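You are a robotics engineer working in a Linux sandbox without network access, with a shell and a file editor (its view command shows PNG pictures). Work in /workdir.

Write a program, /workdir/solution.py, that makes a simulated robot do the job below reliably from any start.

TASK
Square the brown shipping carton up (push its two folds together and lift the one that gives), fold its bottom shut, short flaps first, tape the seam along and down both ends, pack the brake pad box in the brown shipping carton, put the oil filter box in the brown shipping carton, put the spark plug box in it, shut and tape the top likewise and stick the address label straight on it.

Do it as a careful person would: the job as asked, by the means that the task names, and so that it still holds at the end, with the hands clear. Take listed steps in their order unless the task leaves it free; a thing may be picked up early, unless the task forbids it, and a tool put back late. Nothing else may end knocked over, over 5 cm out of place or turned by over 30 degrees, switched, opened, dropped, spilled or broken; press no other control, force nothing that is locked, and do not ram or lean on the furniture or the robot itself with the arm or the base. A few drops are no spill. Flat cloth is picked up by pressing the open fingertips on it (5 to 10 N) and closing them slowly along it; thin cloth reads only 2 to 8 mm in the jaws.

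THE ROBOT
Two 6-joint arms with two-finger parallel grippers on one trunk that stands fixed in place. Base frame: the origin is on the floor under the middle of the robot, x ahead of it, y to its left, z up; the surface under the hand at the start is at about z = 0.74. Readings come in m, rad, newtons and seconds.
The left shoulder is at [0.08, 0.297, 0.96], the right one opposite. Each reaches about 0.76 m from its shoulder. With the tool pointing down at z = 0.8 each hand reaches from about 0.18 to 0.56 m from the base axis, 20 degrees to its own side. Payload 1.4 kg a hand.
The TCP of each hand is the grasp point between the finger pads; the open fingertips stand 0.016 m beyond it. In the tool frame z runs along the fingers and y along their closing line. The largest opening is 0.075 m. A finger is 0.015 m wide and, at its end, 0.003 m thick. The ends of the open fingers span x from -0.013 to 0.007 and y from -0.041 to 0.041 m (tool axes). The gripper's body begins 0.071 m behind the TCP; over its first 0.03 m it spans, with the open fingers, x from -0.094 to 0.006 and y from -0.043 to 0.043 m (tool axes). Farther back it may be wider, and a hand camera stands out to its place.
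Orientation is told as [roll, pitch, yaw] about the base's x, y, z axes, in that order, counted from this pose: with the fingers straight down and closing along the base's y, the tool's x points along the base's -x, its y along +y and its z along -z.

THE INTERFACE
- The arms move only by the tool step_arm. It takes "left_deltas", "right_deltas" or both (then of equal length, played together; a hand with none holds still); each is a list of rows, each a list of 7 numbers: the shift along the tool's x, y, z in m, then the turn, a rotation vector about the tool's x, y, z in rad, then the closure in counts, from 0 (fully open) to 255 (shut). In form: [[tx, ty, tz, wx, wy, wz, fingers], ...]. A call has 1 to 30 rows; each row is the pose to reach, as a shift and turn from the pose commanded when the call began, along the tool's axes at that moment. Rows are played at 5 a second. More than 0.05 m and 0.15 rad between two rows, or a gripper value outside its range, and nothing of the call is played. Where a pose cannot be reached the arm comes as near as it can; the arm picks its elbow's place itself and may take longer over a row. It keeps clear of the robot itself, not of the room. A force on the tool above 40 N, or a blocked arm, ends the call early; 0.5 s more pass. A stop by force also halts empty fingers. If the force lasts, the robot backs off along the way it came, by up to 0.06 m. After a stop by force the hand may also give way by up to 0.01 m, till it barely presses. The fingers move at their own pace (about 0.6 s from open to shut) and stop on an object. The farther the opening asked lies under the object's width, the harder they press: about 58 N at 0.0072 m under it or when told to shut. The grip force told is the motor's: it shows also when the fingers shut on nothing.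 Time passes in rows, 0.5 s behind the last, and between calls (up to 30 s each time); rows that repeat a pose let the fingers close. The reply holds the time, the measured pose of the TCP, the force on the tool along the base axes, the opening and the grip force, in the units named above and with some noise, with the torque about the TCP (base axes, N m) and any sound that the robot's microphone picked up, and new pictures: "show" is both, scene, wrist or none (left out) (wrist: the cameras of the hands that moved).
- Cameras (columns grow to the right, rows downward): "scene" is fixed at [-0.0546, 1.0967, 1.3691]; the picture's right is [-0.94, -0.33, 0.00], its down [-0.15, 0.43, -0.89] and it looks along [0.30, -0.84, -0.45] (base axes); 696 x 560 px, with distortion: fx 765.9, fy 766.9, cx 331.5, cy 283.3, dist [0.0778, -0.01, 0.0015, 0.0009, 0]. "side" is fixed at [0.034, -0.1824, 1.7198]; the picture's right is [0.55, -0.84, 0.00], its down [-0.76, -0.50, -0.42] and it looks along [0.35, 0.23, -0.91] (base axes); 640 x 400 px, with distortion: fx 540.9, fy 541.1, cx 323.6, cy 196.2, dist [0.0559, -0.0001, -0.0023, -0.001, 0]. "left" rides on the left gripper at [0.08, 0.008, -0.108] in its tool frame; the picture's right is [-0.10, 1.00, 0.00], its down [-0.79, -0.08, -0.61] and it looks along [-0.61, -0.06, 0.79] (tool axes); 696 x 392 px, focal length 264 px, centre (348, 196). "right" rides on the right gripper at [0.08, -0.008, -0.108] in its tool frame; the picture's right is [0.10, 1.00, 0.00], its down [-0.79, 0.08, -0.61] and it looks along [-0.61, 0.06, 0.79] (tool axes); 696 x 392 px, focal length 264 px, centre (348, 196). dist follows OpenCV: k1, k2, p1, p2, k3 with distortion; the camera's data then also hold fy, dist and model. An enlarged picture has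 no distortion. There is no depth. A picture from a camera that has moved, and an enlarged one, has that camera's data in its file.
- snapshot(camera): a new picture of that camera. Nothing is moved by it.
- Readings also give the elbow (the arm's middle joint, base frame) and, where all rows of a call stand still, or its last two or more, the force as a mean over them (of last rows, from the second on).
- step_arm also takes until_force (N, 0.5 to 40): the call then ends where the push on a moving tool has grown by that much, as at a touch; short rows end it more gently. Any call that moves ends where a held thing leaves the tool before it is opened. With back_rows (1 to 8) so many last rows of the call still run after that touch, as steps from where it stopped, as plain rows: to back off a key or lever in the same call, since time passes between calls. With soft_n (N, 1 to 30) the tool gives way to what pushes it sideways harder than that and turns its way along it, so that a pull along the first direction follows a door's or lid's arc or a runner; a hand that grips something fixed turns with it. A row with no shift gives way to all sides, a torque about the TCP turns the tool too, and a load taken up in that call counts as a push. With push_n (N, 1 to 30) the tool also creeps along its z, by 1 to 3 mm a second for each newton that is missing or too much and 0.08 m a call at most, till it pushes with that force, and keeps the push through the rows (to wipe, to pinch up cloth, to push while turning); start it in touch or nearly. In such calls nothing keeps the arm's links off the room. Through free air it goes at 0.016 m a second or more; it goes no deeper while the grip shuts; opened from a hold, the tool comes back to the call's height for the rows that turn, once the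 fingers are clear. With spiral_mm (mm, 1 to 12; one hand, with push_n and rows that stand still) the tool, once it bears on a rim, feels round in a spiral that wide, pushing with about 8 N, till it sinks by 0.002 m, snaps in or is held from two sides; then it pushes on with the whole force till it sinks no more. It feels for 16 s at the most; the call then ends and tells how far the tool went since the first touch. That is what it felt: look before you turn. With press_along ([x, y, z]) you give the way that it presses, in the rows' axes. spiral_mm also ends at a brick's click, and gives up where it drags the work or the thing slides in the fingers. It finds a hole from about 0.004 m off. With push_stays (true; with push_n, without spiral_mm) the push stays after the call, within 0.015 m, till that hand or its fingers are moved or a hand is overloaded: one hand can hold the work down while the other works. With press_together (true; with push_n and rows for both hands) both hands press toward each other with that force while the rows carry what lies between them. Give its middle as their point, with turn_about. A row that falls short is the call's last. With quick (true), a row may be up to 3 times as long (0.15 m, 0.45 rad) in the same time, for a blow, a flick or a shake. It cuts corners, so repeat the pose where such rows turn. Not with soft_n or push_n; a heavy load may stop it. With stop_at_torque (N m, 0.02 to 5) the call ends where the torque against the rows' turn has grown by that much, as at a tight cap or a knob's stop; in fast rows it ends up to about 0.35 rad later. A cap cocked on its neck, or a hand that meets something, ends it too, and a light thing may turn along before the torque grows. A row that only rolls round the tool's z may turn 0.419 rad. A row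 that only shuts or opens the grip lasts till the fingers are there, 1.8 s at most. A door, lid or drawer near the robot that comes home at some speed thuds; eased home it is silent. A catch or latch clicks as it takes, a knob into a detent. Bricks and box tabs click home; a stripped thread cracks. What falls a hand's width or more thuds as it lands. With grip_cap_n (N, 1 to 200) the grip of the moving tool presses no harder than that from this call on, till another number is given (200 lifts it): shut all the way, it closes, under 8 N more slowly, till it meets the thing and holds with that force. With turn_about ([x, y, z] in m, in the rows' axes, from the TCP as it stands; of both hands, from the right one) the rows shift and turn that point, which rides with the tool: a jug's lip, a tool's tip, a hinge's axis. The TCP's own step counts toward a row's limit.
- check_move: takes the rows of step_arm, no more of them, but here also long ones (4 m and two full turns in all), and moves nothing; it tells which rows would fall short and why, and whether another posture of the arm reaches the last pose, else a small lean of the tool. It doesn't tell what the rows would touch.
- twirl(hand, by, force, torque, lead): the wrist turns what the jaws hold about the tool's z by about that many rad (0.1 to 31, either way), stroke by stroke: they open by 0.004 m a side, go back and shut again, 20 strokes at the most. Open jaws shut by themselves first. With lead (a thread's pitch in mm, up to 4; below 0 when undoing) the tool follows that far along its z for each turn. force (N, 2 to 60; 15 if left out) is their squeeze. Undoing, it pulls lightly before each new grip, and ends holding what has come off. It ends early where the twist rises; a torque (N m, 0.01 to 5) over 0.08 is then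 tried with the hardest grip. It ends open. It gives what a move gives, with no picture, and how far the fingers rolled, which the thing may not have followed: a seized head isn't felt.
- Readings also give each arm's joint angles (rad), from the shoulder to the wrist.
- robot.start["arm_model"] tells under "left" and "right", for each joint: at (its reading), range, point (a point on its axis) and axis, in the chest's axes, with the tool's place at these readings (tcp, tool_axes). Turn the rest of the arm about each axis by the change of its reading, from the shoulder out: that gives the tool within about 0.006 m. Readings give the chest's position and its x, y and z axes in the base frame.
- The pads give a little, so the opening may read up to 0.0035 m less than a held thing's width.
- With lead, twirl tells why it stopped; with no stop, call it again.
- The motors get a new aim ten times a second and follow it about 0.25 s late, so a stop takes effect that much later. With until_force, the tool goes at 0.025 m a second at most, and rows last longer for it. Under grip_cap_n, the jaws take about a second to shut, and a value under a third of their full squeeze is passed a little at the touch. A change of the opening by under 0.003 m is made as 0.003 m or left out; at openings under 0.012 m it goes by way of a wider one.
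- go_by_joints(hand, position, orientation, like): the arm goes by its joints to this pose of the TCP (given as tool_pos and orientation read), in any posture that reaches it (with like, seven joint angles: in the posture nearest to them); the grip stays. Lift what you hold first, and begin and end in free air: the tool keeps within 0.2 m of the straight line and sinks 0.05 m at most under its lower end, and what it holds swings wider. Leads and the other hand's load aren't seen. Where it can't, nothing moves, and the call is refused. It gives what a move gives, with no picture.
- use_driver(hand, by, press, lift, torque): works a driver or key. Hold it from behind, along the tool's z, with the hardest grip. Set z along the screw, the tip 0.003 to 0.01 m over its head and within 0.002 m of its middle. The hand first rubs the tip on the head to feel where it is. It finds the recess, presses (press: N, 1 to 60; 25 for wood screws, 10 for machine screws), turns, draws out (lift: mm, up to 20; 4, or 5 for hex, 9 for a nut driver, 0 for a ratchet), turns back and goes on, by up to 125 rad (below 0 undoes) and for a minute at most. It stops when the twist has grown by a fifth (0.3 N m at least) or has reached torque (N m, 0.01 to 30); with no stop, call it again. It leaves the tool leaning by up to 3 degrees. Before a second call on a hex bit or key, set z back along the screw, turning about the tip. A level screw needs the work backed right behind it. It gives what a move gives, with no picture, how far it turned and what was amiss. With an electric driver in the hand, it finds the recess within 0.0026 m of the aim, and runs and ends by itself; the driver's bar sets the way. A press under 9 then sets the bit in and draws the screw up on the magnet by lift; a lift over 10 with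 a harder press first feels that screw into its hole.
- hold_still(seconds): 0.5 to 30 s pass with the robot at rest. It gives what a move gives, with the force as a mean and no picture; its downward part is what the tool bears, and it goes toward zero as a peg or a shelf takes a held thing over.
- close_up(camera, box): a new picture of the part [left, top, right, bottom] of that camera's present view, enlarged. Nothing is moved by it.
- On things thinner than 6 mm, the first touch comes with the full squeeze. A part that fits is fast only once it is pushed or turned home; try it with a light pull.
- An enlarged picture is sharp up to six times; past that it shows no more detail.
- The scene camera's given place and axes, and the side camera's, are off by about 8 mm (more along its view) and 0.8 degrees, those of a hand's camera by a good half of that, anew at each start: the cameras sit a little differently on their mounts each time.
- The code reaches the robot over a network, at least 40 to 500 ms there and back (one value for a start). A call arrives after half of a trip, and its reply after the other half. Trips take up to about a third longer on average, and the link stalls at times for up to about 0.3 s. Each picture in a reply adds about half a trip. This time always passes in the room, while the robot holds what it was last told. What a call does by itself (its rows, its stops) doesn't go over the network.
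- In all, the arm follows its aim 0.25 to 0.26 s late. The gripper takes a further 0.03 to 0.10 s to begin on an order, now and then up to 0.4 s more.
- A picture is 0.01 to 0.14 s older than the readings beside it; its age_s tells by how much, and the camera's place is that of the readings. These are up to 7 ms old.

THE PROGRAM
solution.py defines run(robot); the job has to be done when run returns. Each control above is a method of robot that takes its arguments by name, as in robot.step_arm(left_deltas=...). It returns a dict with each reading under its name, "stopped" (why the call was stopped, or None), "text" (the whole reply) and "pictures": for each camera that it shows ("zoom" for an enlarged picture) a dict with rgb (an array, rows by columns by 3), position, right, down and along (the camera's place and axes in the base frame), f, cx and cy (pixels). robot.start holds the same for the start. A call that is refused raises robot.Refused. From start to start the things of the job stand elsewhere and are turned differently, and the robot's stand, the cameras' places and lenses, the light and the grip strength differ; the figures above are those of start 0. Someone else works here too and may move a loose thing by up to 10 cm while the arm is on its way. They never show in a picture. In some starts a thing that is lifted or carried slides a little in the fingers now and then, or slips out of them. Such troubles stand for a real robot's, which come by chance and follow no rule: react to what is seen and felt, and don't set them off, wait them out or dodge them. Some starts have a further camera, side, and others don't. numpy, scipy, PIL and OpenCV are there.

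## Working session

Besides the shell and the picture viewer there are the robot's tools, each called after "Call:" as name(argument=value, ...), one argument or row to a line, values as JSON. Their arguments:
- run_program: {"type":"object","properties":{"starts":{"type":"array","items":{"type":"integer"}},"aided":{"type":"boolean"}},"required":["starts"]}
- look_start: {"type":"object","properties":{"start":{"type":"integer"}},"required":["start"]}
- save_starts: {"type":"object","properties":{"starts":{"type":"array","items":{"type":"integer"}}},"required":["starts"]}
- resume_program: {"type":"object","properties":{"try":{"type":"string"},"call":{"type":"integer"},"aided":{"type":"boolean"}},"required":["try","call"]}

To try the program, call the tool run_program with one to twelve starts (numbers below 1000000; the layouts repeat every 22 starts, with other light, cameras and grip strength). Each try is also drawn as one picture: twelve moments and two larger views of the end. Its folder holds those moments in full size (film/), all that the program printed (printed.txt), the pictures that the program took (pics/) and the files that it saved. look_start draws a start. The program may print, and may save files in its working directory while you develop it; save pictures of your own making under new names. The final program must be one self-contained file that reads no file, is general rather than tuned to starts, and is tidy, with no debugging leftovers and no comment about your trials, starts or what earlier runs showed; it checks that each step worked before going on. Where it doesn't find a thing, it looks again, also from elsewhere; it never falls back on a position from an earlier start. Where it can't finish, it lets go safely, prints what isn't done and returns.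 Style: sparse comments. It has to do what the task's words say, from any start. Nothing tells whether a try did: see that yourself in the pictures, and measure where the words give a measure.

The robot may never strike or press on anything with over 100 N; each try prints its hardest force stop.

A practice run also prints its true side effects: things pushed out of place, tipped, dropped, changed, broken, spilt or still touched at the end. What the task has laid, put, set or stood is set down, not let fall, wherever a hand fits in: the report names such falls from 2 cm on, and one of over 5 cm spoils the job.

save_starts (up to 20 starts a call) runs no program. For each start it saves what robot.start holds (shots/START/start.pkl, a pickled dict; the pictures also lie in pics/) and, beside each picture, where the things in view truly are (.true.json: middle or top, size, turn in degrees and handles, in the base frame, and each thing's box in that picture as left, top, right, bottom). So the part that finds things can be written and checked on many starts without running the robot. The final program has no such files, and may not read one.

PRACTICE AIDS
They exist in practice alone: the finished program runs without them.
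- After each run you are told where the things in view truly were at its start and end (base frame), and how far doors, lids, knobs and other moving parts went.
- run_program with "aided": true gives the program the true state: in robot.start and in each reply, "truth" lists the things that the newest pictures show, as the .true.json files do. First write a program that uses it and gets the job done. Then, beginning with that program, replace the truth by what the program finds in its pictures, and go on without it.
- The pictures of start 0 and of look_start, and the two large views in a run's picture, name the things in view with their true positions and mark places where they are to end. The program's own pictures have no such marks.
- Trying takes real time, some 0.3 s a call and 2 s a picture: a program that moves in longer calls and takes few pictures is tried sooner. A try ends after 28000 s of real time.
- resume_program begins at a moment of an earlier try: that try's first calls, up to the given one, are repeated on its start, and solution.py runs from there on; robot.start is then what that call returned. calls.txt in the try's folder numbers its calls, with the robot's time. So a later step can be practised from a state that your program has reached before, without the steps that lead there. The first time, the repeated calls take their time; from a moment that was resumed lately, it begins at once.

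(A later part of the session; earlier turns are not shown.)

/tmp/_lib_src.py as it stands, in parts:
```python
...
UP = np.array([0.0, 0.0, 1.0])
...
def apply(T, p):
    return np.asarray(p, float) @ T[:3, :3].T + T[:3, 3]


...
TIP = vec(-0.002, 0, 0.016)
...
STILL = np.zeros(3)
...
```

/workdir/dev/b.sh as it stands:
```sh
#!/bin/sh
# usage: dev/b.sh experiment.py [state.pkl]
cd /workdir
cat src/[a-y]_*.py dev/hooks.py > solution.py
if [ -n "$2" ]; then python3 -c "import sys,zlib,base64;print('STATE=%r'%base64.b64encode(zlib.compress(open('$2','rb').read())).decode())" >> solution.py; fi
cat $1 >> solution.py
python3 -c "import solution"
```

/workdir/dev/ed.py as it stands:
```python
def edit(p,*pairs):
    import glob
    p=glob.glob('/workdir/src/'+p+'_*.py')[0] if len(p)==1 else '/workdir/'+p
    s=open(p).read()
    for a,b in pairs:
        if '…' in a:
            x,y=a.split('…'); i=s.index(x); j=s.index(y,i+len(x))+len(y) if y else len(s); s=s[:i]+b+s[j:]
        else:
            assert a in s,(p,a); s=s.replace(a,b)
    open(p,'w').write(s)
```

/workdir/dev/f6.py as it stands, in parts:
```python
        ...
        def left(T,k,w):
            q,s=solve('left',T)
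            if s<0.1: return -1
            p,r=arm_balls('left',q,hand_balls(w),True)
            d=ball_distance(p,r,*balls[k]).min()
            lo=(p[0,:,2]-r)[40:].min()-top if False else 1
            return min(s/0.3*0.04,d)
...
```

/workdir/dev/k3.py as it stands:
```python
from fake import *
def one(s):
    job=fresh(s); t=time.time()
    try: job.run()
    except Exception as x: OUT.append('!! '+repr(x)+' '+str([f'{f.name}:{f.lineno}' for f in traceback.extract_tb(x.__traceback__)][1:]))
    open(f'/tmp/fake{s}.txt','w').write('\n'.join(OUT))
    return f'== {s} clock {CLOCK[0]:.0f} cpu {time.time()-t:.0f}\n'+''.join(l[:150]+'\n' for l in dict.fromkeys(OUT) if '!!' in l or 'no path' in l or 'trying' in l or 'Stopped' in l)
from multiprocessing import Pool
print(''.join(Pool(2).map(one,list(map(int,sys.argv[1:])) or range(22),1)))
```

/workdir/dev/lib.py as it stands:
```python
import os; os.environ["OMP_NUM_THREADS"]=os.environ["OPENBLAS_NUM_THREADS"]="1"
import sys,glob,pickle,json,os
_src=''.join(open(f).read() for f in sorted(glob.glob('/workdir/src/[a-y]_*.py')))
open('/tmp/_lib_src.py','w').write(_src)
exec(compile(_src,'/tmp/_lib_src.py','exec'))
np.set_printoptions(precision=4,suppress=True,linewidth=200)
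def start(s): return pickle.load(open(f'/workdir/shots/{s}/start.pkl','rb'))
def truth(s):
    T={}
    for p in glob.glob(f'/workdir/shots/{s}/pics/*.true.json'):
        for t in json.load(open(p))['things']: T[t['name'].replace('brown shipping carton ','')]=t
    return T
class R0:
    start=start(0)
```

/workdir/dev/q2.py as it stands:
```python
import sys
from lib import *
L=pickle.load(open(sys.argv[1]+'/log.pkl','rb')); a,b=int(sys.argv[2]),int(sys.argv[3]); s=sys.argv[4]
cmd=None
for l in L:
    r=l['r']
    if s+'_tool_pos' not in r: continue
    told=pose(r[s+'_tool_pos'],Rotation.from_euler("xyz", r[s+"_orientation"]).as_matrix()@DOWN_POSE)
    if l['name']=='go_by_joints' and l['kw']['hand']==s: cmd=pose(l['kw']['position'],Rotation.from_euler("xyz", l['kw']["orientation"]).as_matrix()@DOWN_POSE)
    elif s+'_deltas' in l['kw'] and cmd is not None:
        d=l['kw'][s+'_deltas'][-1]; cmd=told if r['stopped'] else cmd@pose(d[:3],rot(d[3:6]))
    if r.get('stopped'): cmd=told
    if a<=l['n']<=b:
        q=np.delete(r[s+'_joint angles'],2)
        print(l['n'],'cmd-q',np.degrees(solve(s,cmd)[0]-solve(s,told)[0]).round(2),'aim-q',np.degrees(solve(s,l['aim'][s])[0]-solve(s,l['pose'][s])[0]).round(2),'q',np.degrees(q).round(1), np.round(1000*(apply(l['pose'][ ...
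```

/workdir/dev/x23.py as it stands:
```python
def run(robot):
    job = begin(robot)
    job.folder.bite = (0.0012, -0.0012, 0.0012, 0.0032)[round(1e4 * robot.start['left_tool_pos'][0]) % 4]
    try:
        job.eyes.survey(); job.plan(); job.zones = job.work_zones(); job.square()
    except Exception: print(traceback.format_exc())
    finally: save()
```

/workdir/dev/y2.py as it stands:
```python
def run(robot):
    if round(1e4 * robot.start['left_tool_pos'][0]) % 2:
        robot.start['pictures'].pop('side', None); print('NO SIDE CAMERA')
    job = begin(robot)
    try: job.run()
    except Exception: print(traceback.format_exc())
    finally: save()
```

```bash
cd /workdir/dev && python3 q2.py ../runs/066_start4 110 121 right 2>&1 | cut -c1-200;  python3 q2.py ../runs/066_start1 136 146 right 2>&1 | cut -c1-200;  python3 q2.py ../runs/064_start69 134 143 right 2>&1 | cut -c1-200; sed -n 1,75p ../src/b_arm.py
```

```text
110 cmd-q [-0.34 -0.75  0.26 -0.28 -0.87 -0.44] aim-q [-0.17  0.02  0.39 -0.24 -0.61  0.06] q [ 22.1  39.3 109.7   6.7  67.5  17.7] [2.  0.2 0.6]
111 cmd-q [ 2.06  0.23 -1.11 -2.58 -5.95  2.57] aim-q [-0.4   0.1   0.22 -0.06  0.55  0.39] q [ 23.5  39.4 109.6   6.   66.3  18.5] [-0.9  4.2  2.2]
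112 cmd-q [ 3.   -1.78 -1.43 -1.42 -9.55  3.01] aim-q [-0.48 -0.2   0.07  0.5   0.34  0.09] q [ 23.6  38.6 109.6   6.6  66.1  18.9] [-0.9  4.5 -0.2]
113 cmd-q [  3.84  -1.91  -1.46  -2.33 -12.83   3.74] aim-q [-0.56 -0.51 -0.14  0.39  0.21  0.14] q [ 23.8  37.8 109.6   7.9  65.9  19. ] [-3.8  3.5 -3.6]
114 cmd-q [  4.69  -2.05  -1.38  -3.26 -15.45   4.39] aim-q [-0.77 -0.94  0.04 -0.16  0.01  0.29] q [ 24.1  37.3 109.2   9.5  65.8  19.1] [-6.5  3.3 -6.7]
115 cmd-q [  5.56  -1.77  -1.22  -3.95 -17.82   5.04] aim-q [-0.78 -0.93  0.08 -0.21 -0.19  0.38] q [ 24.3  36.5 108.9  10.5  65.7  19.2] [-6.1  2.9 -6.8]
116 cmd-q [  6.38  -1.34  -1.56  -4.03 -19.56   5.55] aim-q [-0.78 -1.07 -0.35 -0.26 -0.34  0.64] q [ 24.6  35.5 108.9  11.9  65.6  19.3] [ -9.   1. -10.]
117 cmd-q [  7.12  -1.43  -1.58  -5.34 -20.77   6.13] aim-q [-1.05 -1.75 -0.71 -1.39 -0.35  0.92] q [ 25.2  35.2 108.8  14.4  65.4  19.5] [-18.3  -1.2 -17.2]
118 cmd-q [  6.96  -1.6   -1.55  -6.34 -20.22   6.12] aim-q [-1.07 -2.1  -0.93 -2.35 -0.38  1.  ] q [ 25.4  35.1 108.8  15.9  65.4  19.6] [-24.3  -3.9 -21.2]
119 cmd-q [  6.8   -1.52  -1.86  -6.85 -19.62   5.95] aim-q [-1.14 -2.27 -1.29 -3.26 -0.41  0.93] q [ 25.6  34.9 108.9  17.4  65.4  19.9] [-30.5  -6.3 -24.3]
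120 cmd-q [  6.56  -1.69  -2.18  -7.57 -19.12   5.56] aim-q [-1.35 -2.66 -1.71 -4.08 -0.43  0.76] q [ 26.   34.9 109.1  18.8  65.4  20.3] [-38.   -8.1 -28.9]
121 cmd-q [  5.45  -2.24  -3.06  -9.   -18.78   4.73] aim-q [-2.33 -3.3  -2.63 -5.55 -0.42 -0.02] q [ 27.1  35.4 109.9  20.5  65.3  21.2] [-55.4  -8.4 -36.5]
136 cmd-q [ 1.64 -1.12  1.42  0.86 -6.05  2.24] aim-q [-0.52 -0.02 -0.11 -0.56  0.62  0.05] q [-13.3  32.3 122.3  14.5  56.3  -8.5] [-3.1  5.4  0.5]
137 cmd-q [ 2.43 -1.25  0.91  3.4  -9.69  2.87] aim-q [-0.61 -0.21 -0.25 -0.56  0.41 -0.08] q [-13.2  31.7 122.3  15.6  56.2  -8.3] [-4.9  5.8 -1.2]
138 cmd-q [  3.22  -1.25   0.71   4.18 -13.07   3.57] aim-q [-0.61 -0.49 -0.17 -0.76  0.33  0.  ] q [-13.1  31.1 122.1  16.9  56.   -8.3] [-6.1  5.8 -2.5]
139 cmd-q [  3.92  -1.11   0.75   5.13 -16.09   4.15] aim-q [-0.73 -0.67  0.24 -1.02  0.06 -0.09] q [-12.9  30.3 121.5  18.4  55.9  -8.1] [-4.9  5.5 -2.7]
140 cmd-q [  4.6   -0.61   1.27   5.76 -18.51   4.73] aim-q [-0.92 -0.69  0.35 -1.12 -0.19  0.12] q [-12.5  28.9 121.1  20.3  55.8  -8. ] [-4.7  5.7 -2.9]
141 cmd-q [  5.2    0.37   1.36   6.83 -20.02   4.96] aim-q [-0.98 -0.28 -0.12 -0.81 -0.5  -0.04] q [-12.   26.3 121.1  22.5  55.7  -7.3] [-5.5  5.4 -2.6]
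142 cmd-q [  4.16   0.25   1.39   4.94 -15.19   3.93] aim-q [-0.91 -0.47  0.13 -0.95 -0.78  0.22] q [-11.   23.2 120.1  26.   55.8  -6.2] [-4.9  3.8 -3.4]
143 cmd-q [  3.27  -0.06   1.22   3.31 -10.55   3.08] aim-q [-0.7  -0.84  0.28 -0.93 -0.93  0.55] q [ -9.1  19.8 119.   29.3  55.8  -3.9] [-4.4  1.8 -5.2]
144 cmd-q [ 2.36  0.09  0.82  2.1  -7.15  2.22] aim-q [-0.64 -0.31  0.14 -0.78 -0.96  0.39] q [ -6.5  16.3 118.4  31.1  55.8  -0.4] [-3.5  1.2 -3. ]
145 cmd-q [ 1.9   0.58  0.79  1.47 -4.58  1.65] aim-q [-0.54  0.1   0.09 -0.75 -0.59  0.36] q [ -3.   13.3 117.8  31.9  55.6   4. ] [-2.9  1.4 -0.4]
146 cmd-q [ 1.85  0.56  0.79  1.44 -4.06  1.08] aim-q [-0.59  0.1   0.09 -0.74 -0.19 -0.32] q [ -2.9  13.3 117.8  31.9  55.2   4.7] [-3.1  3.3  0.5]
134 cmd-q [ 3.01 -1.46  0.62  3.07 -9.8   2.81] aim-q [-0.67 -0.24 -0.34 -0.43  0.39 -0.21] q [ -1.4  40.  107.1  17.7  60.7  -3.4] [-6.   6.1 -2.1]
135 cmd-q [  3.92  -1.19   0.3    3.66 -13.23   3.24] aim-q [-0.77 -0.23 -0.46 -0.75  0.15 -0.19] q [ -1.2  39.4 107.1  18.8  60.6  -3.3] [-8.2  6.2 -2.8]
136 cmd-q [  4.89  -0.9   -0.19   4.15 -16.33   3.82] aim-q [-0.8  -0.21 -0.74 -1.09  0.07 -0.31] q [ -1.1  38.7 107.2  20.1  60.4  -3.1] [-11.4   6.3  -3.8]
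137 cmd-q [  5.81  -1.1    0.03   4.39 -18.84   4.46] aim-q [-0.82 -0.76 -0.76 -1.49 -0.16 -0.29] q [ -0.9  38.3 107.   21.7  60.3  -2.9] [-15.    5.9  -7.7]
138 cmd-q [  6.72  -0.77   0.24   4.52 -21.16   4.93] aim-q [-1.   -0.88 -0.91 -2.07 -0.27 -0.21] q [ -0.6  37.7 107.   23.2  60.1  -2.8] [-19.    6.9  -9.1]
139 cmd-q [  7.6   -0.45   0.33   4.23 -23.11   5.66] aim-q [-0.95 -1.21 -0.99 -3.16 -0.33  0.06] q [ -0.4  37.2 106.9  25.4  59.9  -2.8] [-24.9   6.3 -11.5]
140 cmd-q [  7.46  -0.48   0.3    3.24 -22.28   5.76] aim-q [-1.02 -1.45 -1.11 -4.1  -0.46  0.48] q [ -0.1  36.5 106.8  27.4  59.9  -2.9] [-30.1   6.1 -13.5]
141 cmd-q [  7.25  -0.06   0.32   2.19 -21.11   5.77] aim-q [-1.07 -1.35 -1.44 -4.84 -0.7   0.7 ] q [  0.3  35.3 106.8  29.4  60.   -2.7] [-34.7   5.5 -14.3]
142 cmd-q [  6.2   -0.    -0.02   0.97 -16.97   5.3 ] aim-q [-0.88 -1.39 -1.42 -4.89 -0.93  1.22] q [  0.7  33.7 106.3  31.1  60.2  -2.4] [-34.1   3.  -15.3]
143 cmd-q [0. 0. 0. 0. 0. 0.] aim-q [ 0.33 -2.22 -1.59 -4.44 -2.97  2.45] q [  0.5  32.5 105.8  32.6  62.2  -2.3] [-32.7 -11.9 -25.2]


# ---------------------------------------------------------------- kinematics

BASE = {"left": vec(0.06, 0.3, 0.96), "right": vec(0.06, -0.3, 0.96)}
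SIGN = {"left": 1.0, "right": -1.0}
OTHER = {"left": "right", "right": "left"}
UPPER, FORE, FORE_BEND = 0.264, math.hypot(0.245, 0.06), math.atan2(0.06, 0.245)
WRIST, HAND, OFFSET = 0.074, 0.1663, 0.044
LOW = vec(-2.583, -1.536, 0.035, -1.536, 0.035, -2.059)
HIGH = vec(3.019, 2.059, 3.054, 1.536, 3.107, 2.059)
SLOWNESS = vec(2.0, 1.8, 1.8, 1.4, 1.4, 1.3)
TIP = vec(-0.002, 0, 0.016)
REST = {"left": pose((0.3, 0.36, 1.0), down(rad(-45), 0.1)), "right": pose((0.3, -0.4, 1.0), down(rad(40), 0.1))}


def links(side, q):
    """Shoulder, elbow, wrist and hand joints, the hand joint's axis and the tool's pose, for rows of joint angles."""
    q = np.atleast_2d(q)
    s = SIGN[side]
    yaw, fore = -s * q[:, 0], q[:, 1] + q[:, 2] - FORE_BEND
    pitch = q[:, 1] + q[:, 2] + q[:, 3] - math.pi

    def leaning(a):
        return np.stack([np.sin(a) * np.cos(yaw), np.sin(a) * np.sin(yaw), np.cos(a)], -1)

    shoulder = BASE[side] + 0.02 * leaning(0 * yaw + math.pi / 2)
    elbow = shoulder + UPPER * leaning(q[:, 1])
    wrist = elbow + FORE * leaning(fore)
    cross = wrist - WRIST * leaning(pitch)
    R = Rotation.from_euler("ZYX", np.stack([yaw, pitch, s * (q[:, 4] - math.pi / 2)], -1))
    R = (R * Rotation.from_euler("z", s * q[:, 5:6])).as_matrix()
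    T = np.tile(np.eye(4), (len(q), 1, 1))
    T[:, :3, :3] = R @ DOWN_POSE
    T[:, :3, 3] = cross + R @ vec(-OFFSET, 0, -HAND)
    return shoulder, elbow, wrist, cross, leaning(pitch + math.pi / 2), T


def tool(side, q):
    return links(side, q)[-1][0]


def solve(side, T):
    """Joint angles for a tool pose, and how far (rad) they stay inside the arm's limits."""
    s = SIGN[side]
    R = T[:3, :3]
    c = T[:3, 3] - OFFSET * R[:, 0] - HAND * R[:, 2] - BASE[side]
    yaw = math.atan2(c[1], c[0])
    M = rz(-yaw) @ R @ DOWN_POSE
    pitch = math.atan2(M[0, 2], M[2, 2])
    roll = -math.asin(max(-1.0, min(1.0, M[1, 2])))
    spin = math.atan2(M[1, 0], M[1, 1])
    r = math.hypot(c[0], c[1]) - 0.02 + WRIST * math.sin(pitch)
    h = c[2] + WRIST * math.cos(pitch)
    d = math.hypot(r, h)
    cosine = (d * d - UPPER ** 2 - FORE ** 2) / (2 * UPPER * FORE)
    bend = math.acos(max(-1.0, min(1.0, cosine)))
    lean = math.atan2(r, h) - math.atan2(FORE * math.sin(bend), UPPER + FORE * math.cos(bend))
    elbow = bend + FORE_BEND
    q = vec(-s * yaw, lean, elbow, wrap(pitch - lean - elbow + math.pi), math.pi / 2 + s * roll, s * spin)
    return q, min((q - LOW).min(), (HIGH - q).min(), (UPPER + FORE - d) * 12)


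def jacobian(side, q):
    """How the TCP shifts and turns with each joint."""
    T = links(side, q + 1e-5 * np.eye(7, 6, -1))[-1]
    D = T[1:, :3, :3] @ T[0, :3, :3].T
    return np.vstack([(T[1:, :3, 3] - T[0, :3, 3]).T, D[:, 2, 1], D[:, 0, 2], D[:, 1, 0]]) / 1e-5


# Readings are off by joint offsets, a shift and a tilt of the base, and the sag of shoulder and wrist; least so at the hub.
HUB = {side: vec(0.43, 0.33 * SIGN[side], 1.05) for side in SIDES}
HUB_SHIFT = {side: jacobian(side, solve(side, pose(HUB[side], down(-0.4 * SIGN[side])))[0])[:3] for side in SIDES}
USUAL_FLAWS = vec(0, 0.006, 0, 0, 0, 0, 0, 0, 0, 0.0025, -0.011, 0.017, 0.02)
FLAW_SPREAD = vec(0.008, 0.003, 0.007, 0.038, 0.024, 0.036, 0.002, 0.001, 0.001, 0.003, 0.004, 0.005, 0.005)
```

```bash
cd /workdir/dev && cat > /tmp/x.py <<'E'
from ed import edit
edit('i',
 ("along, backstop=False, speed=0.07):", "along, backstop=False, speed=0.07, steer=STILL):"),
 ("if end > start else 0) * across}", "if end > start else 0) * across + steer}"),
 ("angle, aim, force, y = start, start, 8.0, B[:3, 1]", "angle, aim, force, steer, y = start, start, 8.0, STILL, B[:3, 1]"),
 ("0.03 + 0.06 * angle)\n", "0.03 + 0.06 * angle, steer)\n"),
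 ("            aim = min(max(aim, 1.5", """            # Under this load the wrist gives way sideways and down, unless it is steered against.
            lag, wall = apply(body.right.aim, TIP) - body.right.tip, UP * math.sin(angle) - y * math.cos(angle)
            steer = np.clip(0.7 * steer + 120 * (lag - (lag @ wall) * wall), -7, 7)
            aim = min(max(aim, 1.5"""),
 ("min(force + 3.5, 29)", "min(force + 3.5, 27 + force / 8)"),
 ("open f={force:.0f} aim", "open f={force:.0f} aim"),
 (":.3f} left={(body.left.tip - apply(body.left.aim, TIP)) @ y:.3f}')", ":.3f} left={(body.left.tip - apply(body.left.aim, TIP)) @ y:.3f} st={steer.round(1)}')"),
)
E
python3 - < /tmp/x.py; cd ..; sed -i 's/^    job.folder.bite.*/    job.folder.bite = (0.0012, -0.0015)[round(1e4 * robot.start["left_tool_pos"][0]) % 4 == 3]/' dev/x23.py; sh dev/b.sh dev/x23.py; cd dev;  timeout 500 python3 k3.py 17 2>&1 | tail -5; grep -h "spot squa" /tmp/fake*.txt | cut -c1-30 | paste -sd' '; ls /tmp/fake*.txt | paste -sd' '
```

```text
== 17 clock 853 cpu 16

spot squa [0.36 0.18] 0 [1. 1. spot squa [ 0.4  -0.02] 0 [1.  spot squa [0.48 0.04] 0 [1.  0 spot squa [0.38 0.1 ] 0 [1.  1 spot squa [0.4  0.16] 0 [1.  1 spot squa [ 0.44 -0.02] 0 [1.  spot squa [ 0.48 -0.02] 0 [1.  spot squa [0.38 0.18] 10 [1.   spot squa [0.38 0.12] 0 [1.  1 spot squa [ 0.46 -0.02] 10 [1. spot squa [0.4  0.06] 0 [1.  1 spot squa [0.42 0.04] 0 [1.  1 spot squa [0.38 0.1 ] 0 [1.  1 spot squa [0.4  0.16] 0 [1.  1 spot squa [ 0.44 -0.02] 0 [1.  spot squa [0.4  0.06] 0 [1.  1 spot squa [0.38 0.1 ] 0 [1.  1 spot squa [0.42 0.1 ] 0 [1.  1 spot squa [0.4  0.16] 0 [1.  1 spot squa [ 0.42 -0.02] 0 [1.  spot squa [0.4 0. ] 0 [1. 1. 1 spot squa [ 0.44 -0.02] 0 [1.  spot squa [0.44 0.1 ] 0 [1. 1. spot squa [ 0.4  -0.02] 0 [1.  spot squa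 [0.38 0.12] 0 [1.  1 spot squa [0.36 0.18] 0 [1. 1. spot squa [ 0.4  -0.02] 0 [1.  spot squa [0.42 0.04] 0 [1.  1 spot squa [0.44 0.02] 10 [1. 1 spot squa [0.38 0.18] 10 [1.   spot squa [0.38 0.12] 0 [1.  1 spot squa [ 0.46 -0.02] 0 [0.9 spot squa [0.4  0.08] 0 [1. 1. spot squa [0.44 0.02] 10 [1.   spot squa [0.38 0.1 ] 0 [1.  1 spot squa [0.4  0.06] 0 [1.  1 spot squa [0.44 0.02] 10 [1.   spot squa [ 0.5  -0.02] 0 [1.  spot squa [0.42 0.04] 0 [1.  1 spot squa [0.4  0.06] 0 [1.  1 spot squa [0.38 0.1 ] 0 [1.  1 spot squa [0.42 0.1 ] 0 [1. 1. spot squa [0.4  0.16] 0 [1.  1 spot squa [ 0.42 -0.02] 0 [1.  spot squa [0.38 0.18] 10 [1.   spot squa [0.4 0. ] 0 [1.  0.8 spot squa [ 0.44 -0.02] 0 [1.  spot squa [ 0.4  -0.02] 0 [1.  spot squa [0.38 0.12] 0 [1.  1 spot squa [0.38 0.18] 10 [1.   spot squa [0.38 0.12] 0 [1.  1 spot squa [0.38 0.12] 0 [1.  1 spot squa [ 0.48 -0.02] 0 [1.  spot squa [0.4  0.06] 0 [1.  1 spot squa [0.38 0.1 ] 0 [1.  1 spot squa [ 0.48 -0.02] 0 [1.  spot squa [0.4  0.16] 0 [1.  1 spot squa [ 0.44 -0.02] 0 [1.  spot squa [0.4  0.08] 0 [1.  1 spot squa [0.38 0.18] 10 [1.   spot squa [0.38 0.12] 0 [1.  1 spot squa [ 0.48 -0.02] 0 [1.  spot squa [0.4  0.06] 0 [1.  1 spot squa [0.38 0.1 ] 0 [1.  1 spot squa [0.38 0.1 ] 0 [1.  1 spot squa [0.4  0.16] 0 [1.  1 spot squa [ 0.44 -0.02] 0 [1.  spot squa [0.4  0.06] 0 [1.  1 spot squa [0.38 0.18] 10 [1.   spot squa [0.38 0.12] 0 [1.  1 spot squa [ 0.48 -0.02] 0 [1.  spot squa [0.4  0.06] 0 [1.  1
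/tmp/fake0.txt /tmp/fake1.txt /tmp/fake10.txt /tmp/fake102.txt /tmp/fake104.txt /tmp/fake107.txt /tmp/fake11.txt /tmp/fake114.txt /tmp/fake115.txt /tmp/fake116.txt /tmp/fake119.txt /tmp/fake12.txt /tmp/fake124.txt /tmp/fake126.txt /tmp/fake129.txt /tmp/fake13.txt /tmp/fake14.txt /tmp/fake15.txt /tmp/fake16.txt /tmp/fake17.txt /tmp/fake18.txt /tmp/fake19.txt /tmp/fake2.txt /tmp/fake20.txt /tmp/fake21.txt /tmp/fake22.txt /tmp/fake23.txt /tmp/fake24.txt /tmp/fake25.txt /tmp/fake26.txt /tmp/fake27.txt /tmp/fake28.txt /tmp/fake29.txt /tmp/fake3.txt /tmp/fake30.txt /tmp/fake31.txt /tmp/fake32.txt /tmp/fake33.txt /tmp/fake34.txt /tmp/fake35.txt /tmp/fake36.txt /tmp/fake37.txt /tmp/fake38.txt /tmp/fake39.txt /tmp/fake4.txt /tmp/fake40.txt /tmp/fake41.txt /tmp/fake42.txt /tmp/fake43.txt /tmp/fake48.txt /tmp/fake49.txt /tmp/fake5.txt /tmp/fake50.txt /tmp/fake53.txt /tmp/fake58.txt /tmp/fake6.txt /tmp/fake60.txt /tmp/fake63.txt /tmp/fake7.txt /tmp/fake70.txt /tmp/fake71.txt /tmp/fake72.txt /tmp/fake75.txt /tmp/fake8.txt /tmp/fake80.txt /tmp/fake82.txt /tmp/fake85.txt /tmp/fake9.txt /tmp/fake92.txt /tmp/fake93.txt /tmp/fake94.txt /tmp/fake97.txt
```

```bash
cd /workdir && sed -i 's|min(force + 3.5, 27 + force / 8)|min(force + 3.5, 30)|' src/i_fold.py && sh dev/b.sh dev/y2.py
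```

```text
(no output)
```

Call:
run_program(
  starts=[4,26,60,82,47,40,41,31,49,36,28,44],
  aided=true,
)

```text
start 4: the program ran to its end; ended at 1188 s after 863 calls; force stops 0; side effects: none; picture: runs/067_start4/film.png
truly, at the start (base frame, m): brown shipping carton middle [0.481, 0.116, 0.742], turned -101.0 degrees; brake pad box middle [0.375, 0.45, 0.754], turned 37.0 degrees; brown shipping carton inside top [0.437, 0.125, 0.818], turned -101.0 degrees; oil filter box middle [0.456, 0.333, 0.761], turned -177.0 degrees; spark plug box middle [0.308, 0.228, 0.752], turned -133.0 degrees; address label middle [0.419, -0.251, 0.815], turned -82.0 degrees; brown shipping carton back bottom flap middle [0.365, -0.014, 0.751], turned to 0.0 degrees (shut 90.0, open 0.0); brown shipping carton right bottom flap middle [0.363, -0.045, 0.744], turned to -0.0 degrees (shut 90.0, open 0.0); brown shipping carton back wall middle [0.453, -0.031, 0.751], turned to 178.0 degrees (shut 90.0, open 0.0); brown shipping carton front bottom flap middle [0.393, 0.133, 0.742], turned to 0.0 degrees (shut 90.0, open 0.0); brown shipping carton left bottom flap middle [0.403, 0.162, 0.748], turned to 0.0 degrees (shut 90.0, open 0.0); brown shipping carton left wall middle [0.486, 0.146, 0.748], turned to 2.0 degrees (shut 90.0, open 0.0); brown shipping carton back top flap middle [0.54, -0.048, 0.751], turned to 0.0 degrees (shut 90.0, open 0.0); label feeder middle [0.445, -0.248, 0.777], turned -82.0 degrees; brown shipping carton front top flap middle [0.568, 0.1, 0.742], turned to 0.0 degrees (shut 90.0, open 0.0); brown shipping carton left top flap middle [0.57, 0.13, 0.748], turned to 0.0 degrees (shut 90.0, open 0.0)
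truly, at the end (base frame, m): brown shipping carton middle [0.465, 0.019, 0.792], turned -92.0 degrees; address label middle [0.365, 0.024, 0.845], turned -2.0 degrees; label feeder middle [0.445, -0.248, 0.777], turned -82.0 degrees; brown shipping carton left wall middle [0.393, 0.126, 0.792], turned to 87.6 degrees (shut 90.0, open 0.0); brown shipping carton left top flap middle [0.393, 0.088, 0.839], turned to 90.0 degrees (shut 90.0, open 0.0); red tape gun middle [0.537, -0.485, 0.769], turned 14.0 degrees; brown shipping carton back top flap middle [0.35, 0.018, 0.843], turned to 90.3 degrees (shut 90.0, open 0.0); brown shipping carton right wall middle [0.384, -0.087, 0.792], turned to 87.6 degrees (shut 90.0, open 0.0); brown shipping carton right top flap middle [0.384, -0.049, 0.839], turned to 90.0 degrees (shut 90.0, open 0.0); brown shipping carton front top flap middle [0.427, 0.021, 0.843], turned to 90.2 degrees (shut 90.0, open 0.0); brown shipping carton back wall middle [0.312, 0.019, 0.792], turned to 92.4 degrees (shut 90.0, open 0.0); brown shipping carton back bottom flap middle [0.35, 0.018, 0.742], turned to 90.0 degrees (shut 90.0, open 0.0); brown shipping carton front bottom flap middle [0.427, 0.021, 0.742], turned to 90.0 degrees (shut 90.0, open 0.0)
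truly, parts that move: brown shipping carton back bottom flap turns from 90 (shut) to 0 (open) degrees: 0 at the start, 0 to 90.3 on the way, 90 at the end; brown shipping carton right bottom flap turns from 90 (shut) to 0 (open) degrees: -0 at the start, -0 to 147 on the way, 89.7 at the end; brown shipping carton back wall turns from 90 (shut) to 0 (open) degrees: 178 at the start, 45 to 178 on the way, 92.4 at the end; brown shipping carton front bottom flap turns from 90 (shut) to 0 (open) degrees: 0 at the start, 0 to 90.3 on the way, 90 at the end; brown shipping carton left bottom flap turns from 90 (shut) to 0 (open) degrees: 0 at the start, 0 to 149.6 on the way, 89.7 at the end; brown shipping carton left wall turns from 90 (shut) to 0 (open) degrees: 2 at the start, 2 to 135 on the way, 87.6 at the end; brown shipping carton back top flap turns from 90 (shut) to 0 (open) degrees: 0 at the start, -0.5 to 90.3 on the way, 90.3 at the end; brown shipping carton front top flap turns from 90 (shut) to 0 (open) degrees: 0 at the start, -8.2 to 90.3 on the way, 90.2 at the end
[('38_stick', 863)] The carton is packed, taped and labelled.

start 26: the program ran to its end; ended at 1086 s after 759 calls; force stops 0; side effects: none; picture: runs/067_start26/film.png
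truly, at the start (base frame, m): brake pad box middle [0.375, 0.45, 0.754], turned 37.0 degrees; brown shipping carton inside top [0.437, 0.125, 0.818], turned -101.0 degrees; oil filter box middle [0.456, 0.333, 0.761], turned -177.0 degrees; spark plug box middle [0.308, 0.228, 0.752], turned -133.0 degrees; address label middle [0.419, -0.251, 0.815], turned -82.0 degrees; brown shipping carton back bottom flap middle [0.365, -0.014, 0.751], turned to 0.0 degrees (shut 90.0, open 0.0); brown shipping carton back wall middle [0.453, -0.031, 0.751], turned to 178.0 degrees (shut 90.0, open 0.0); brown shipping carton front bottom flap middle [0.393, 0.133, 0.742], turned to 0.0 degrees (shut 90.0, open 0.0); brown shipping carton left bottom flap middle [0.403, 0.162, 0.748], turned to 0.0 degrees (shut 90.0, open 0.0); brown shipping carton left wall middle [0.486, 0.146, 0.748], turned to 2.0 degrees (shut 90.0, open 0.0); brown shipping carton back top flap middle [0.54, -0.048, 0.751], turned to 0.0 degrees (shut 90.0, open 0.0); label feeder middle [0.445, -0.248, 0.777], turned -82.0 degrees; brown shipping carton front top flap middle [0.568, 0.1, 0.742], turned to 0.0 degrees (shut 90.0, open 0.0); brown shipping carton left top flap middle [0.57, 0.13, 0.748], turned to 0.0 degrees (shut 90.0, open 0.0)
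truly, at the end (base frame, m): brown shipping carton middle [0.465, 0.018, 0.792], turned -92.0 degrees; brake pad box middle [0.363, 0.071, 0.761], turned -94.0 degrees; spark plug box middle [0.36, -0.033, 0.76], turned 88.0 degrees; address label middle [0.363, 0.022, 0.845], turned -1.0 degrees; label feeder middle [0.445, -0.248, 0.777], turned -82.0 degrees; brown shipping carton left wall middle [0.392, 0.125, 0.792], turned to 87.7 degrees (shut 90.0, open 0.0); brown shipping carton left top flap middle [0.392, 0.087, 0.839], turned to 90.0 degrees (shut 90.0, open 0.0); red tape gun middle [0.534, -0.489, 0.769], turned 13.0 degrees; brown shipping carton back top flap middle [0.349, 0.017, 0.843], turned to 90.3 degrees (shut 90.0, open 0.0); brown shipping carton right wall middle [0.383, -0.089, 0.792], turned to 87.7 degrees (shut 90.0, open 0.0); brown shipping carton left bottom flap middle [0.392, 0.087, 0.745], turned to 89.7 degrees (shut 90.0, open 0.0); brown shipping carton right top flap middle [0.384, -0.05, 0.839], turned to 90.0 degrees (shut 90.0, open 0.0); brown shipping carton front top flap middle [0.426, 0.019, 0.843], turned to 90.2 degrees (shut 90.0, open 0.0); brown shipping carton back wall middle [0.311, 0.018, 0.792], turned to 92.3 degrees (shut 90.0, open 0.0); brown shipping carton back bottom flap middle [0.349, 0.017, 0.742], turned to 90.0 degrees (shut 90.0, open 0.0); brown shipping carton front bottom flap middle [0.426, 0.019, 0.742], turned to 90.0 degrees (shut 90.0, open 0.0)
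truly, parts that move: brown shipping carton back bottom flap turns from 90 (shut) to 0 (open) degrees: 0 at the start, 0 to 90.3 on the way, 90 at the end; brown shipping carton back wall turns from 90 (shut) to 0 (open) degrees: 178 at the start, 45 to 178 on the way, 92.3 at the end; brown shipping carton front bottom flap turns from 90 (shut) to 0 (open) degrees: 0 at the start, 0 to 90.3 on the way, 90 at the end; brown shipping carton left bottom flap turns from 90 (shut) to 0 (open) degrees: 0 at the start, 0 to 153.9 on the way, 89.7 at the end; brown shipping carton left wall turns from 90 (shut) to 0 (open) degrees: 2 at the start, 2 to 135 on the way, 87.7 at the end; brown shipping carton back top flap turns from 90 (shut) to 0 (open) degrees: 0 at the start, -0.4 to 90.3 on the way, 90.3 at the end; brown shipping carton front top flap turns from 90 (shut) to 0 (open) degrees: 0 at the start, -6.4 to 90.3 on the way, 90.2 at the end; brown shipping carton left top flap turns from 90 (shut) to 0 (open) degrees: 0 at the start, -45.5 to 146.2 on the way, 90 at the end
[('37_stick', 759)] The carton is packed, taped and labelled.

start 60: the program ran to its end; ended at 1115 s after 796 calls; force stops 1, the hardest at 40 N; side effects: none; picture: runs/067_start60/film.png
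truly, at the start (base frame, m): brown shipping carton middle [0.418, 0.034, 0.742], turned -76.0 degrees; brake pad box middle [0.39, 0.229, 0.754], turned 144.0 degrees; brown shipping carton inside top [0.375, 0.023, 0.818], turned -76.0 degrees; oil filter box middle [0.636, -0.092, 0.761], turned 138.0 degrees; spark plug box middle [0.594, 0.152, 0.752], turned -113.0 degrees; address label middle [0.505, -0.283, 0.815], turned -91.0 degrees; brown shipping carton left bottom flap middle [0.328, 0.043, 0.748], turned to 0.0 degrees (shut 90.0, open 0.0); brown shipping carton left wall middle [0.41, 0.063, 0.748], turned to 2.0 degrees (shut 90.0, open 0.0); brown shipping carton front bottom flap middle [0.332, 0.012, 0.742], turned to 0.0 degrees (shut 90.0, open 0.0); brown shipping carton left top flap middle [0.493, 0.084, 0.748], turned to 0.0 degrees (shut 90.0, open 0.0); brown shipping carton front top flap middle [0.504, 0.056, 0.742], turned to 0.0 degrees (shut 90.0, open 0.0); brown shipping carton back bottom flap middle [0.369, -0.133, 0.751], turned to 0.0 degrees (shut 90.0, open 0.0); brown shipping carton back wall middle [0.455, -0.111, 0.751], turned to 178.0 degrees (shut 90.0, open 0.0); label feeder middle [0.531, -0.283, 0.777], turned -91.0 degrees; brown shipping carton right bottom flap middle [0.38, -0.161, 0.744], turned to -0.0 degrees (shut 90.0, open 0.0); red tape gun middle [0.571, -0.472, 0.769], turned -16.0 degrees
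truly, at the end (base frame, m): brown shipping carton middle [0.484, 0.02, 0.792], turned -92.0 degrees; brake pad box middle [0.38, 0.072, 0.761], turned 87.0 degrees; brown shipping carton inside top [0.408, 0.022, 0.748], turned -92.0 degrees; oil filter box middle [0.441, 0.007, 0.767], turned 178.0 degrees; spark plug box middle [0.375, -0.031, 0.76], turned -93.0 degrees; address label middle [0.381, 0.025, 0.845], turned -1.0 degrees; brown shipping carton left wall middle [0.411, 0.126, 0.792], turned to 87.7 degrees (shut 90.0, open 0.0); brown shipping carton left top flap middle [0.411, 0.088, 0.839], turned to 90.0 degrees (shut 90.0, open 0.0); label feeder middle [0.531, -0.283, 0.777], turned -91.0 degrees; brown shipping carton back top flap middle [0.369, 0.018, 0.843], turned to 90.3 degrees (shut 90.0, open 0.0); red tape gun middle [0.569, -0.477, 0.769], turned -16.0 degrees; brown shipping carton right wall middle [0.404, -0.087, 0.792], turned to 87.7 degrees (shut 90.0, open 0.0); brown shipping carton left bottom flap middle [0.411, 0.088, 0.745], turned to 89.7 degrees (shut 90.0, open 0.0); brown shipping carton right top flap middle [0.404, -0.049, 0.839], turned to 90.0 degrees (shut 90.0, open 0.0); brown shipping carton back wall middle [0.331, 0.019, 0.792], turned to 92.3 degrees (shut 90.0, open 0.0); brown shipping carton front top flap middle [0.446, 0.021, 0.843], turned to 90.2 degrees (shut 90.0, open 0.0)
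truly, parts that move: brown shipping carton left bottom flap turns from 90 (shut) to 0 (open) degrees: 0 at the start, 0 to 152.7 on the way, 89.7 at the end; brown shipping carton left wall turns from 90 (shut) to 0 (open) degrees: 2 at the start, 2 to 135 on the way, 87.7 at the end; brown shipping carton front bottom flap turns from 90 (shut) to 0 (open) degrees: 0 at the start, 0 to 90.3 on the way, 90 at the end; brown shipping carton left top flap turns from 90 (shut) to 0 (open) degrees: 0 at the start, -40.3 to 146.2 on the way, 90 at the end; brown shipping carton front top flap turns from 90 (shut) to 0 (open) degrees: 0 at the start, -10 to 90.3 on the way, 90.2 at the end; brown shipping carton back bottom flap turns from 90 (shut) to 0 (open) degrees: 0 at the start, 0 to 90.3 on the way, 90 at the end; brown shipping carton back wall turns from 90 (shut) to 0 (open) degrees: 178 at the start, 45 to 178 on the way, 92.3 at the end; brown shipping carton right bottom flap turns from 90 (shut) to 0 (open) degrees: -0 at the start, -0 to 147.8 on the way, 89.7 at the end
[('37_stick', 796)] The carton is packed, taped and labelled.

start 82: the program ran to its end; ended at 1266 s after 844 calls; force stops 0; side effects: none; picture: runs/067_start82/film.png
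truly, at the start (base frame, m): brown shipping carton middle [0.418, 0.034, 0.742], turned -76.0 degrees; brake pad box middle [0.39, 0.229, 0.754], turned 144.0 degrees; brown shipping carton inside top [0.375, 0.023, 0.818], turned -76.0 degrees; oil filter box middle [0.636, -0.092, 0.761], turned 138.0 degrees; spark plug box middle [0.594, 0.152, 0.752], turned -113.0 degrees; address label middle [0.505, -0.283, 0.815], turned -91.0 degrees; brown shipping carton back bottom flap middle [0.369, -0.133, 0.751], turned to 0.0 degrees (shut 90.0, open 0.0); brown shipping carton left bottom flap middle [0.328, 0.043, 0.748], turned to 0.0 degrees (shut 90.0, open 0.0); brown shipping carton left wall middle [0.41, 0.063, 0.748], turned to 2.0 degrees (shut 90.0, open 0.0); brown shipping carton front bottom flap middle [0.332, 0.012, 0.742], turned to 0.0 degrees (shut 90.0, open 0.0); brown shipping carton back wall middle [0.455, -0.111, 0.751], turned to 178.0 degrees (shut 90.0, open 0.0); brown shipping carton left top flap middle [0.493, 0.084, 0.748], turned to 0.0 degrees (shut 90.0, open 0.0); brown shipping carton front top flap middle [0.504, 0.056, 0.742], turned to 0.0 degrees (shut 90.0, open 0.0); brown shipping carton back top flap middle [0.541, -0.089, 0.751], turned to 0.0 degrees (shut 90.0, open 0.0); label feeder middle [0.531, -0.283, 0.777], turned -91.0 degrees
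truly, at the end (base frame, m): brown shipping carton middle [0.485, 0.017, 0.792], turned -93.0 degrees; brake pad box middle [0.382, 0.071, 0.761], turned 86.0 degrees; brown shipping carton inside top [0.409, 0.021, 0.748], turned -93.0 degrees; oil filter box middle [0.443, 0.007, 0.766], turned -93.0 degrees; spark plug box middle [0.382, -0.04, 0.76], turned -93.0 degrees; address label middle [0.384, 0.024, 0.845], turned -2.0 degrees; brown shipping carton left wall middle [0.413, 0.124, 0.792], turned to 87.5 degrees (shut 90.0, open 0.0); brown shipping carton left top flap middle [0.413, 0.086, 0.839], turned to 90.0 degrees (shut 90.0, open 0.0); label feeder middle [0.531, -0.283, 0.777], turned -91.0 degrees; red tape gun middle [0.566, -0.476, 0.769], turned -16.0 degrees; brown shipping carton back top flap middle [0.37, 0.016, 0.843], turned to 90.3 degrees (shut 90.0, open 0.0); brown shipping carton left bottom flap middle [0.413, 0.086, 0.745], turned to 89.7 degrees (shut 90.0, open 0.0); brown shipping carton right wall middle [0.404, -0.089, 0.792], turned to 87.5 degrees (shut 90.0, open 0.0); brown shipping carton back wall middle [0.332, 0.018, 0.792], turned to 92.5 degrees (shut 90.0, open 0.0); brown shipping carton right top flap middle [0.404, -0.051, 0.839], turned to 90.0 degrees (shut 90.0, open 0.0); brown shipping carton front top flap middle [0.447, 0.019, 0.843], turned to 90.2 degrees (shut 90.0, open 0.0)
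truly, parts that move: brown shipping carton back bottom flap turns from 90 (shut) to 0 (open) degrees: 0 at the start, 0 to 90.3 on the way, 90 at the end; brown shipping carton left bottom flap turns from 90 (shut) to 0 (open) degrees: 0 at the start, 0 to 154.6 on the way, 89.7 at the end; brown shipping carton left wall turns from 90 (shut) to 0 (open) degrees: 2 at the start, 2 to 135 on the way, 87.5 at the end; brown shipping carton front bottom flap turns from 90 (shut) to 0 (open) degrees: 0 at the start, 0 to 90.3 on the way, 90 at the end; brown shipping carton back wall turns from 90 (shut) to 0 (open) degrees: 178 at the start, 45 to 178 on the way, 92.5 at the end; brown shipping carton left top flap turns from 90 (shut) to 0 (open) degrees: 0 at the start, -49.5 to 146.2 on the way, 90 at the end; brown shipping carton front top flap turns from 90 (shut) to 0 (open) degrees: 0 at the start, -9.7 to 90.3 on the way, 90.2 at the end; brown shipping carton back top flap turns from 90 (shut) to 0 (open) degrees: 0 at the start, -0.5 to 90.3 on the way, 90.3 at the end
[('39_stick', 844)] The carton is packed, taped and labelled.

start 47: the program ran to its end; ended at 1385 s after 844 calls; force stops 0; side effects: none; picture: runs/067_start47/film.png
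truly, at the start (base frame, m): brown shipping carton middle [0.423, -0.062, 0.742], turned -97.0 degrees; brake pad box middle [0.496, 0.211, 0.754], turned 80.0 degrees; brown shipping carton inside top [0.379, -0.057, 0.818], turned -97.0 degrees; oil filter box middle [0.519, 0.075, 0.761], turned 72.0 degrees; spark plug box middle [0.404, 0.26, 0.752], turned -132.0 degrees; address label middle [0.475, -0.426, 0.815], turned -97.0 degrees; brown shipping carton back bottom flap middle [0.317, -0.2, 0.751], turned to 0.0 degrees (shut 90.0, open 0.0); brown shipping carton back wall middle [0.405, -0.211, 0.751], turned to 178.0 degrees (shut 90.0, open 0.0); brown shipping carton front bottom flap middle [0.335, -0.051, 0.742], turned to 0.0 degrees (shut 90.0, open 0.0); brown shipping carton left bottom flap middle [0.343, -0.022, 0.748], turned to 0.0 degrees (shut 90.0, open 0.0); brown shipping carton left wall middle [0.427, -0.032, 0.748], turned to 2.0 degrees (shut 90.0, open 0.0); brown shipping carton back top flap middle [0.493, -0.222, 0.751], turned to 0.0 degrees (shut 90.0, open 0.0); brown shipping carton front top flap middle [0.511, -0.073, 0.742], turned to 0.0 degrees (shut 90.0, open 0.0); brown shipping carton left top flap middle [0.511, -0.042, 0.748], turned to 0.0 degrees (shut 90.0, open 0.0); label feeder middle [0.501, -0.429, 0.777], turned -97.0 degrees
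truly, at the end (base frame, m): brown shipping carton middle [0.465, 0.021, 0.792], turned -92.0 degrees; brake pad box middle [0.361, 0.074, 0.761], turned -93.0 degrees; brown shipping carton inside top [0.388, 0.024, 0.748], turned -92.0 degrees; oil filter box middle [0.421, 0.009, 0.767], turned -3.0 degrees; spark plug box middle [0.363, -0.033, 0.76], turned -92.0 degrees; address label middle [0.36, 0.028, 0.845], turned -2.0 degrees; red tape gun middle [0.396, -0.544, 0.769], turned -7.0 degrees; label feeder middle [0.501, -0.429, 0.777], turned -97.0 degrees; brown shipping carton left wall middle [0.392, 0.128, 0.792], turned to 87.4 degrees (shut 90.0, open 0.0); brown shipping carton left top flap middle [0.392, 0.09, 0.839], turned to 90.0 degrees (shut 90.0, open 0.0); brown shipping carton back top flap middle [0.35, 0.019, 0.843], turned to 90.3 degrees (shut 90.0, open 0.0); brown shipping carton left bottom flap middle [0.392, 0.09, 0.745], turned to 89.7 degrees (shut 90.0, open 0.0); brown shipping carton right wall middle [0.384, -0.086, 0.792], turned to 87.4 degrees (shut 90.0, open 0.0); brown shipping carton front top flap middle [0.427, 0.023, 0.843], turned to 90.2 degrees (shut 90.0, open 0.0); brown shipping carton right top flap middle [0.384, -0.048, 0.839], turned to 90.0 degrees (shut 90.0, open 0.0); brown shipping carton back wall middle [0.311, 0.021, 0.792], turned to 92.6 degrees (shut 90.0, open 0.0)
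truly, parts that move: brown shipping carton back bottom flap turns from 90 (shut) to 0 (open) degrees: 0 at the start, -1.5 to 90.4 on the way, 90 at the end; brown shipping carton back wall turns from 90 (shut) to 0 (open) degrees: 178 at the start, 45 to 178 on the way, 92.6 at the end; brown shipping carton front bottom flap turns from 90 (shut) to 0 (open) degrees: 0 at the start, -1.5 to 90.3 on the way, 90 at the end; brown shipping carton left bottom flap turns from 90 (shut) to 0 (open) degrees: 0 at the start, 0 to 148.8 on the way, 89.7 at the end; brown shipping carton left wall turns from 90 (shut) to 0 (open) degrees: 2 at the start, 2 to 135 on the way, 87.4 at the end; brown shipping carton back top flap turns from 90 (shut) to 0 (open) degrees: 0 at the start, -0.2 to 90.3 on the way, 90.3 at the end; brown shipping carton front top flap turns from 90 (shut) to 0 (open) degrees: 0 at the start, -8.9 to 90.3 on the way, 90.2 at the end; brown shipping carton left top flap turns from 90 (shut) to 0 (open) degrees: 0 at the start, -45.5 to 146.3 on the way, 90 at the end
[('41_stick', 844)] The carton is packed, taped and labelled.

start 40: the program ran to its end; ended at 1258 s after 820 calls; force stops 0; side effects: none; picture: runs/067_start40/film.png
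truly, at the start (base frame, m): brown shipping carton middle [0.436, -0.034, 0.742], turned -51.0 degrees; brake pad box middle [0.408, 0.23, 0.754], turned 42.0 degrees; brown shipping carton inside top [0.401, -0.062, 0.818], turned -51.0 degrees; oil filter box middle [0.552, 0.243, 0.761], turned 30.0 degrees; spark plug box middle [0.403, 0.377, 0.752], turned -75.0 degrees; address label middle [0.611, -0.304, 0.815], turned -77.0 degrees; brown shipping carton left bottom flap middle [0.351, -0.063, 0.748], turned to 0.0 degrees (shut 90.0, open 0.0); brown shipping carton front bottom flap middle [0.366, -0.089, 0.742], turned to 0.0 degrees (shut 90.0, open 0.0); brown shipping carton left wall middle [0.417, -0.011, 0.748], turned to 2.0 degrees (shut 90.0, open 0.0); brown shipping carton left top flap middle [0.484, 0.042, 0.748], turned to 0.0 degrees (shut 90.0, open 0.0); brown shipping carton back bottom flap middle [0.46, -0.207, 0.751], turned to 0.0 degrees (shut 90.0, open 0.0); brown shipping carton front top flap middle [0.505, 0.021, 0.742], turned to 0.0 degrees (shut 90.0, open 0.0); brown shipping carton back wall middle [0.529, -0.151, 0.751], turned to 178.0 degrees (shut 90.0, open 0.0); brown shipping carton back top flap middle [0.599, -0.096, 0.751], turned to 0.0 degrees (shut 90.0, open 0.0); label feeder middle [0.636, -0.298, 0.777], turned -77.0 degrees
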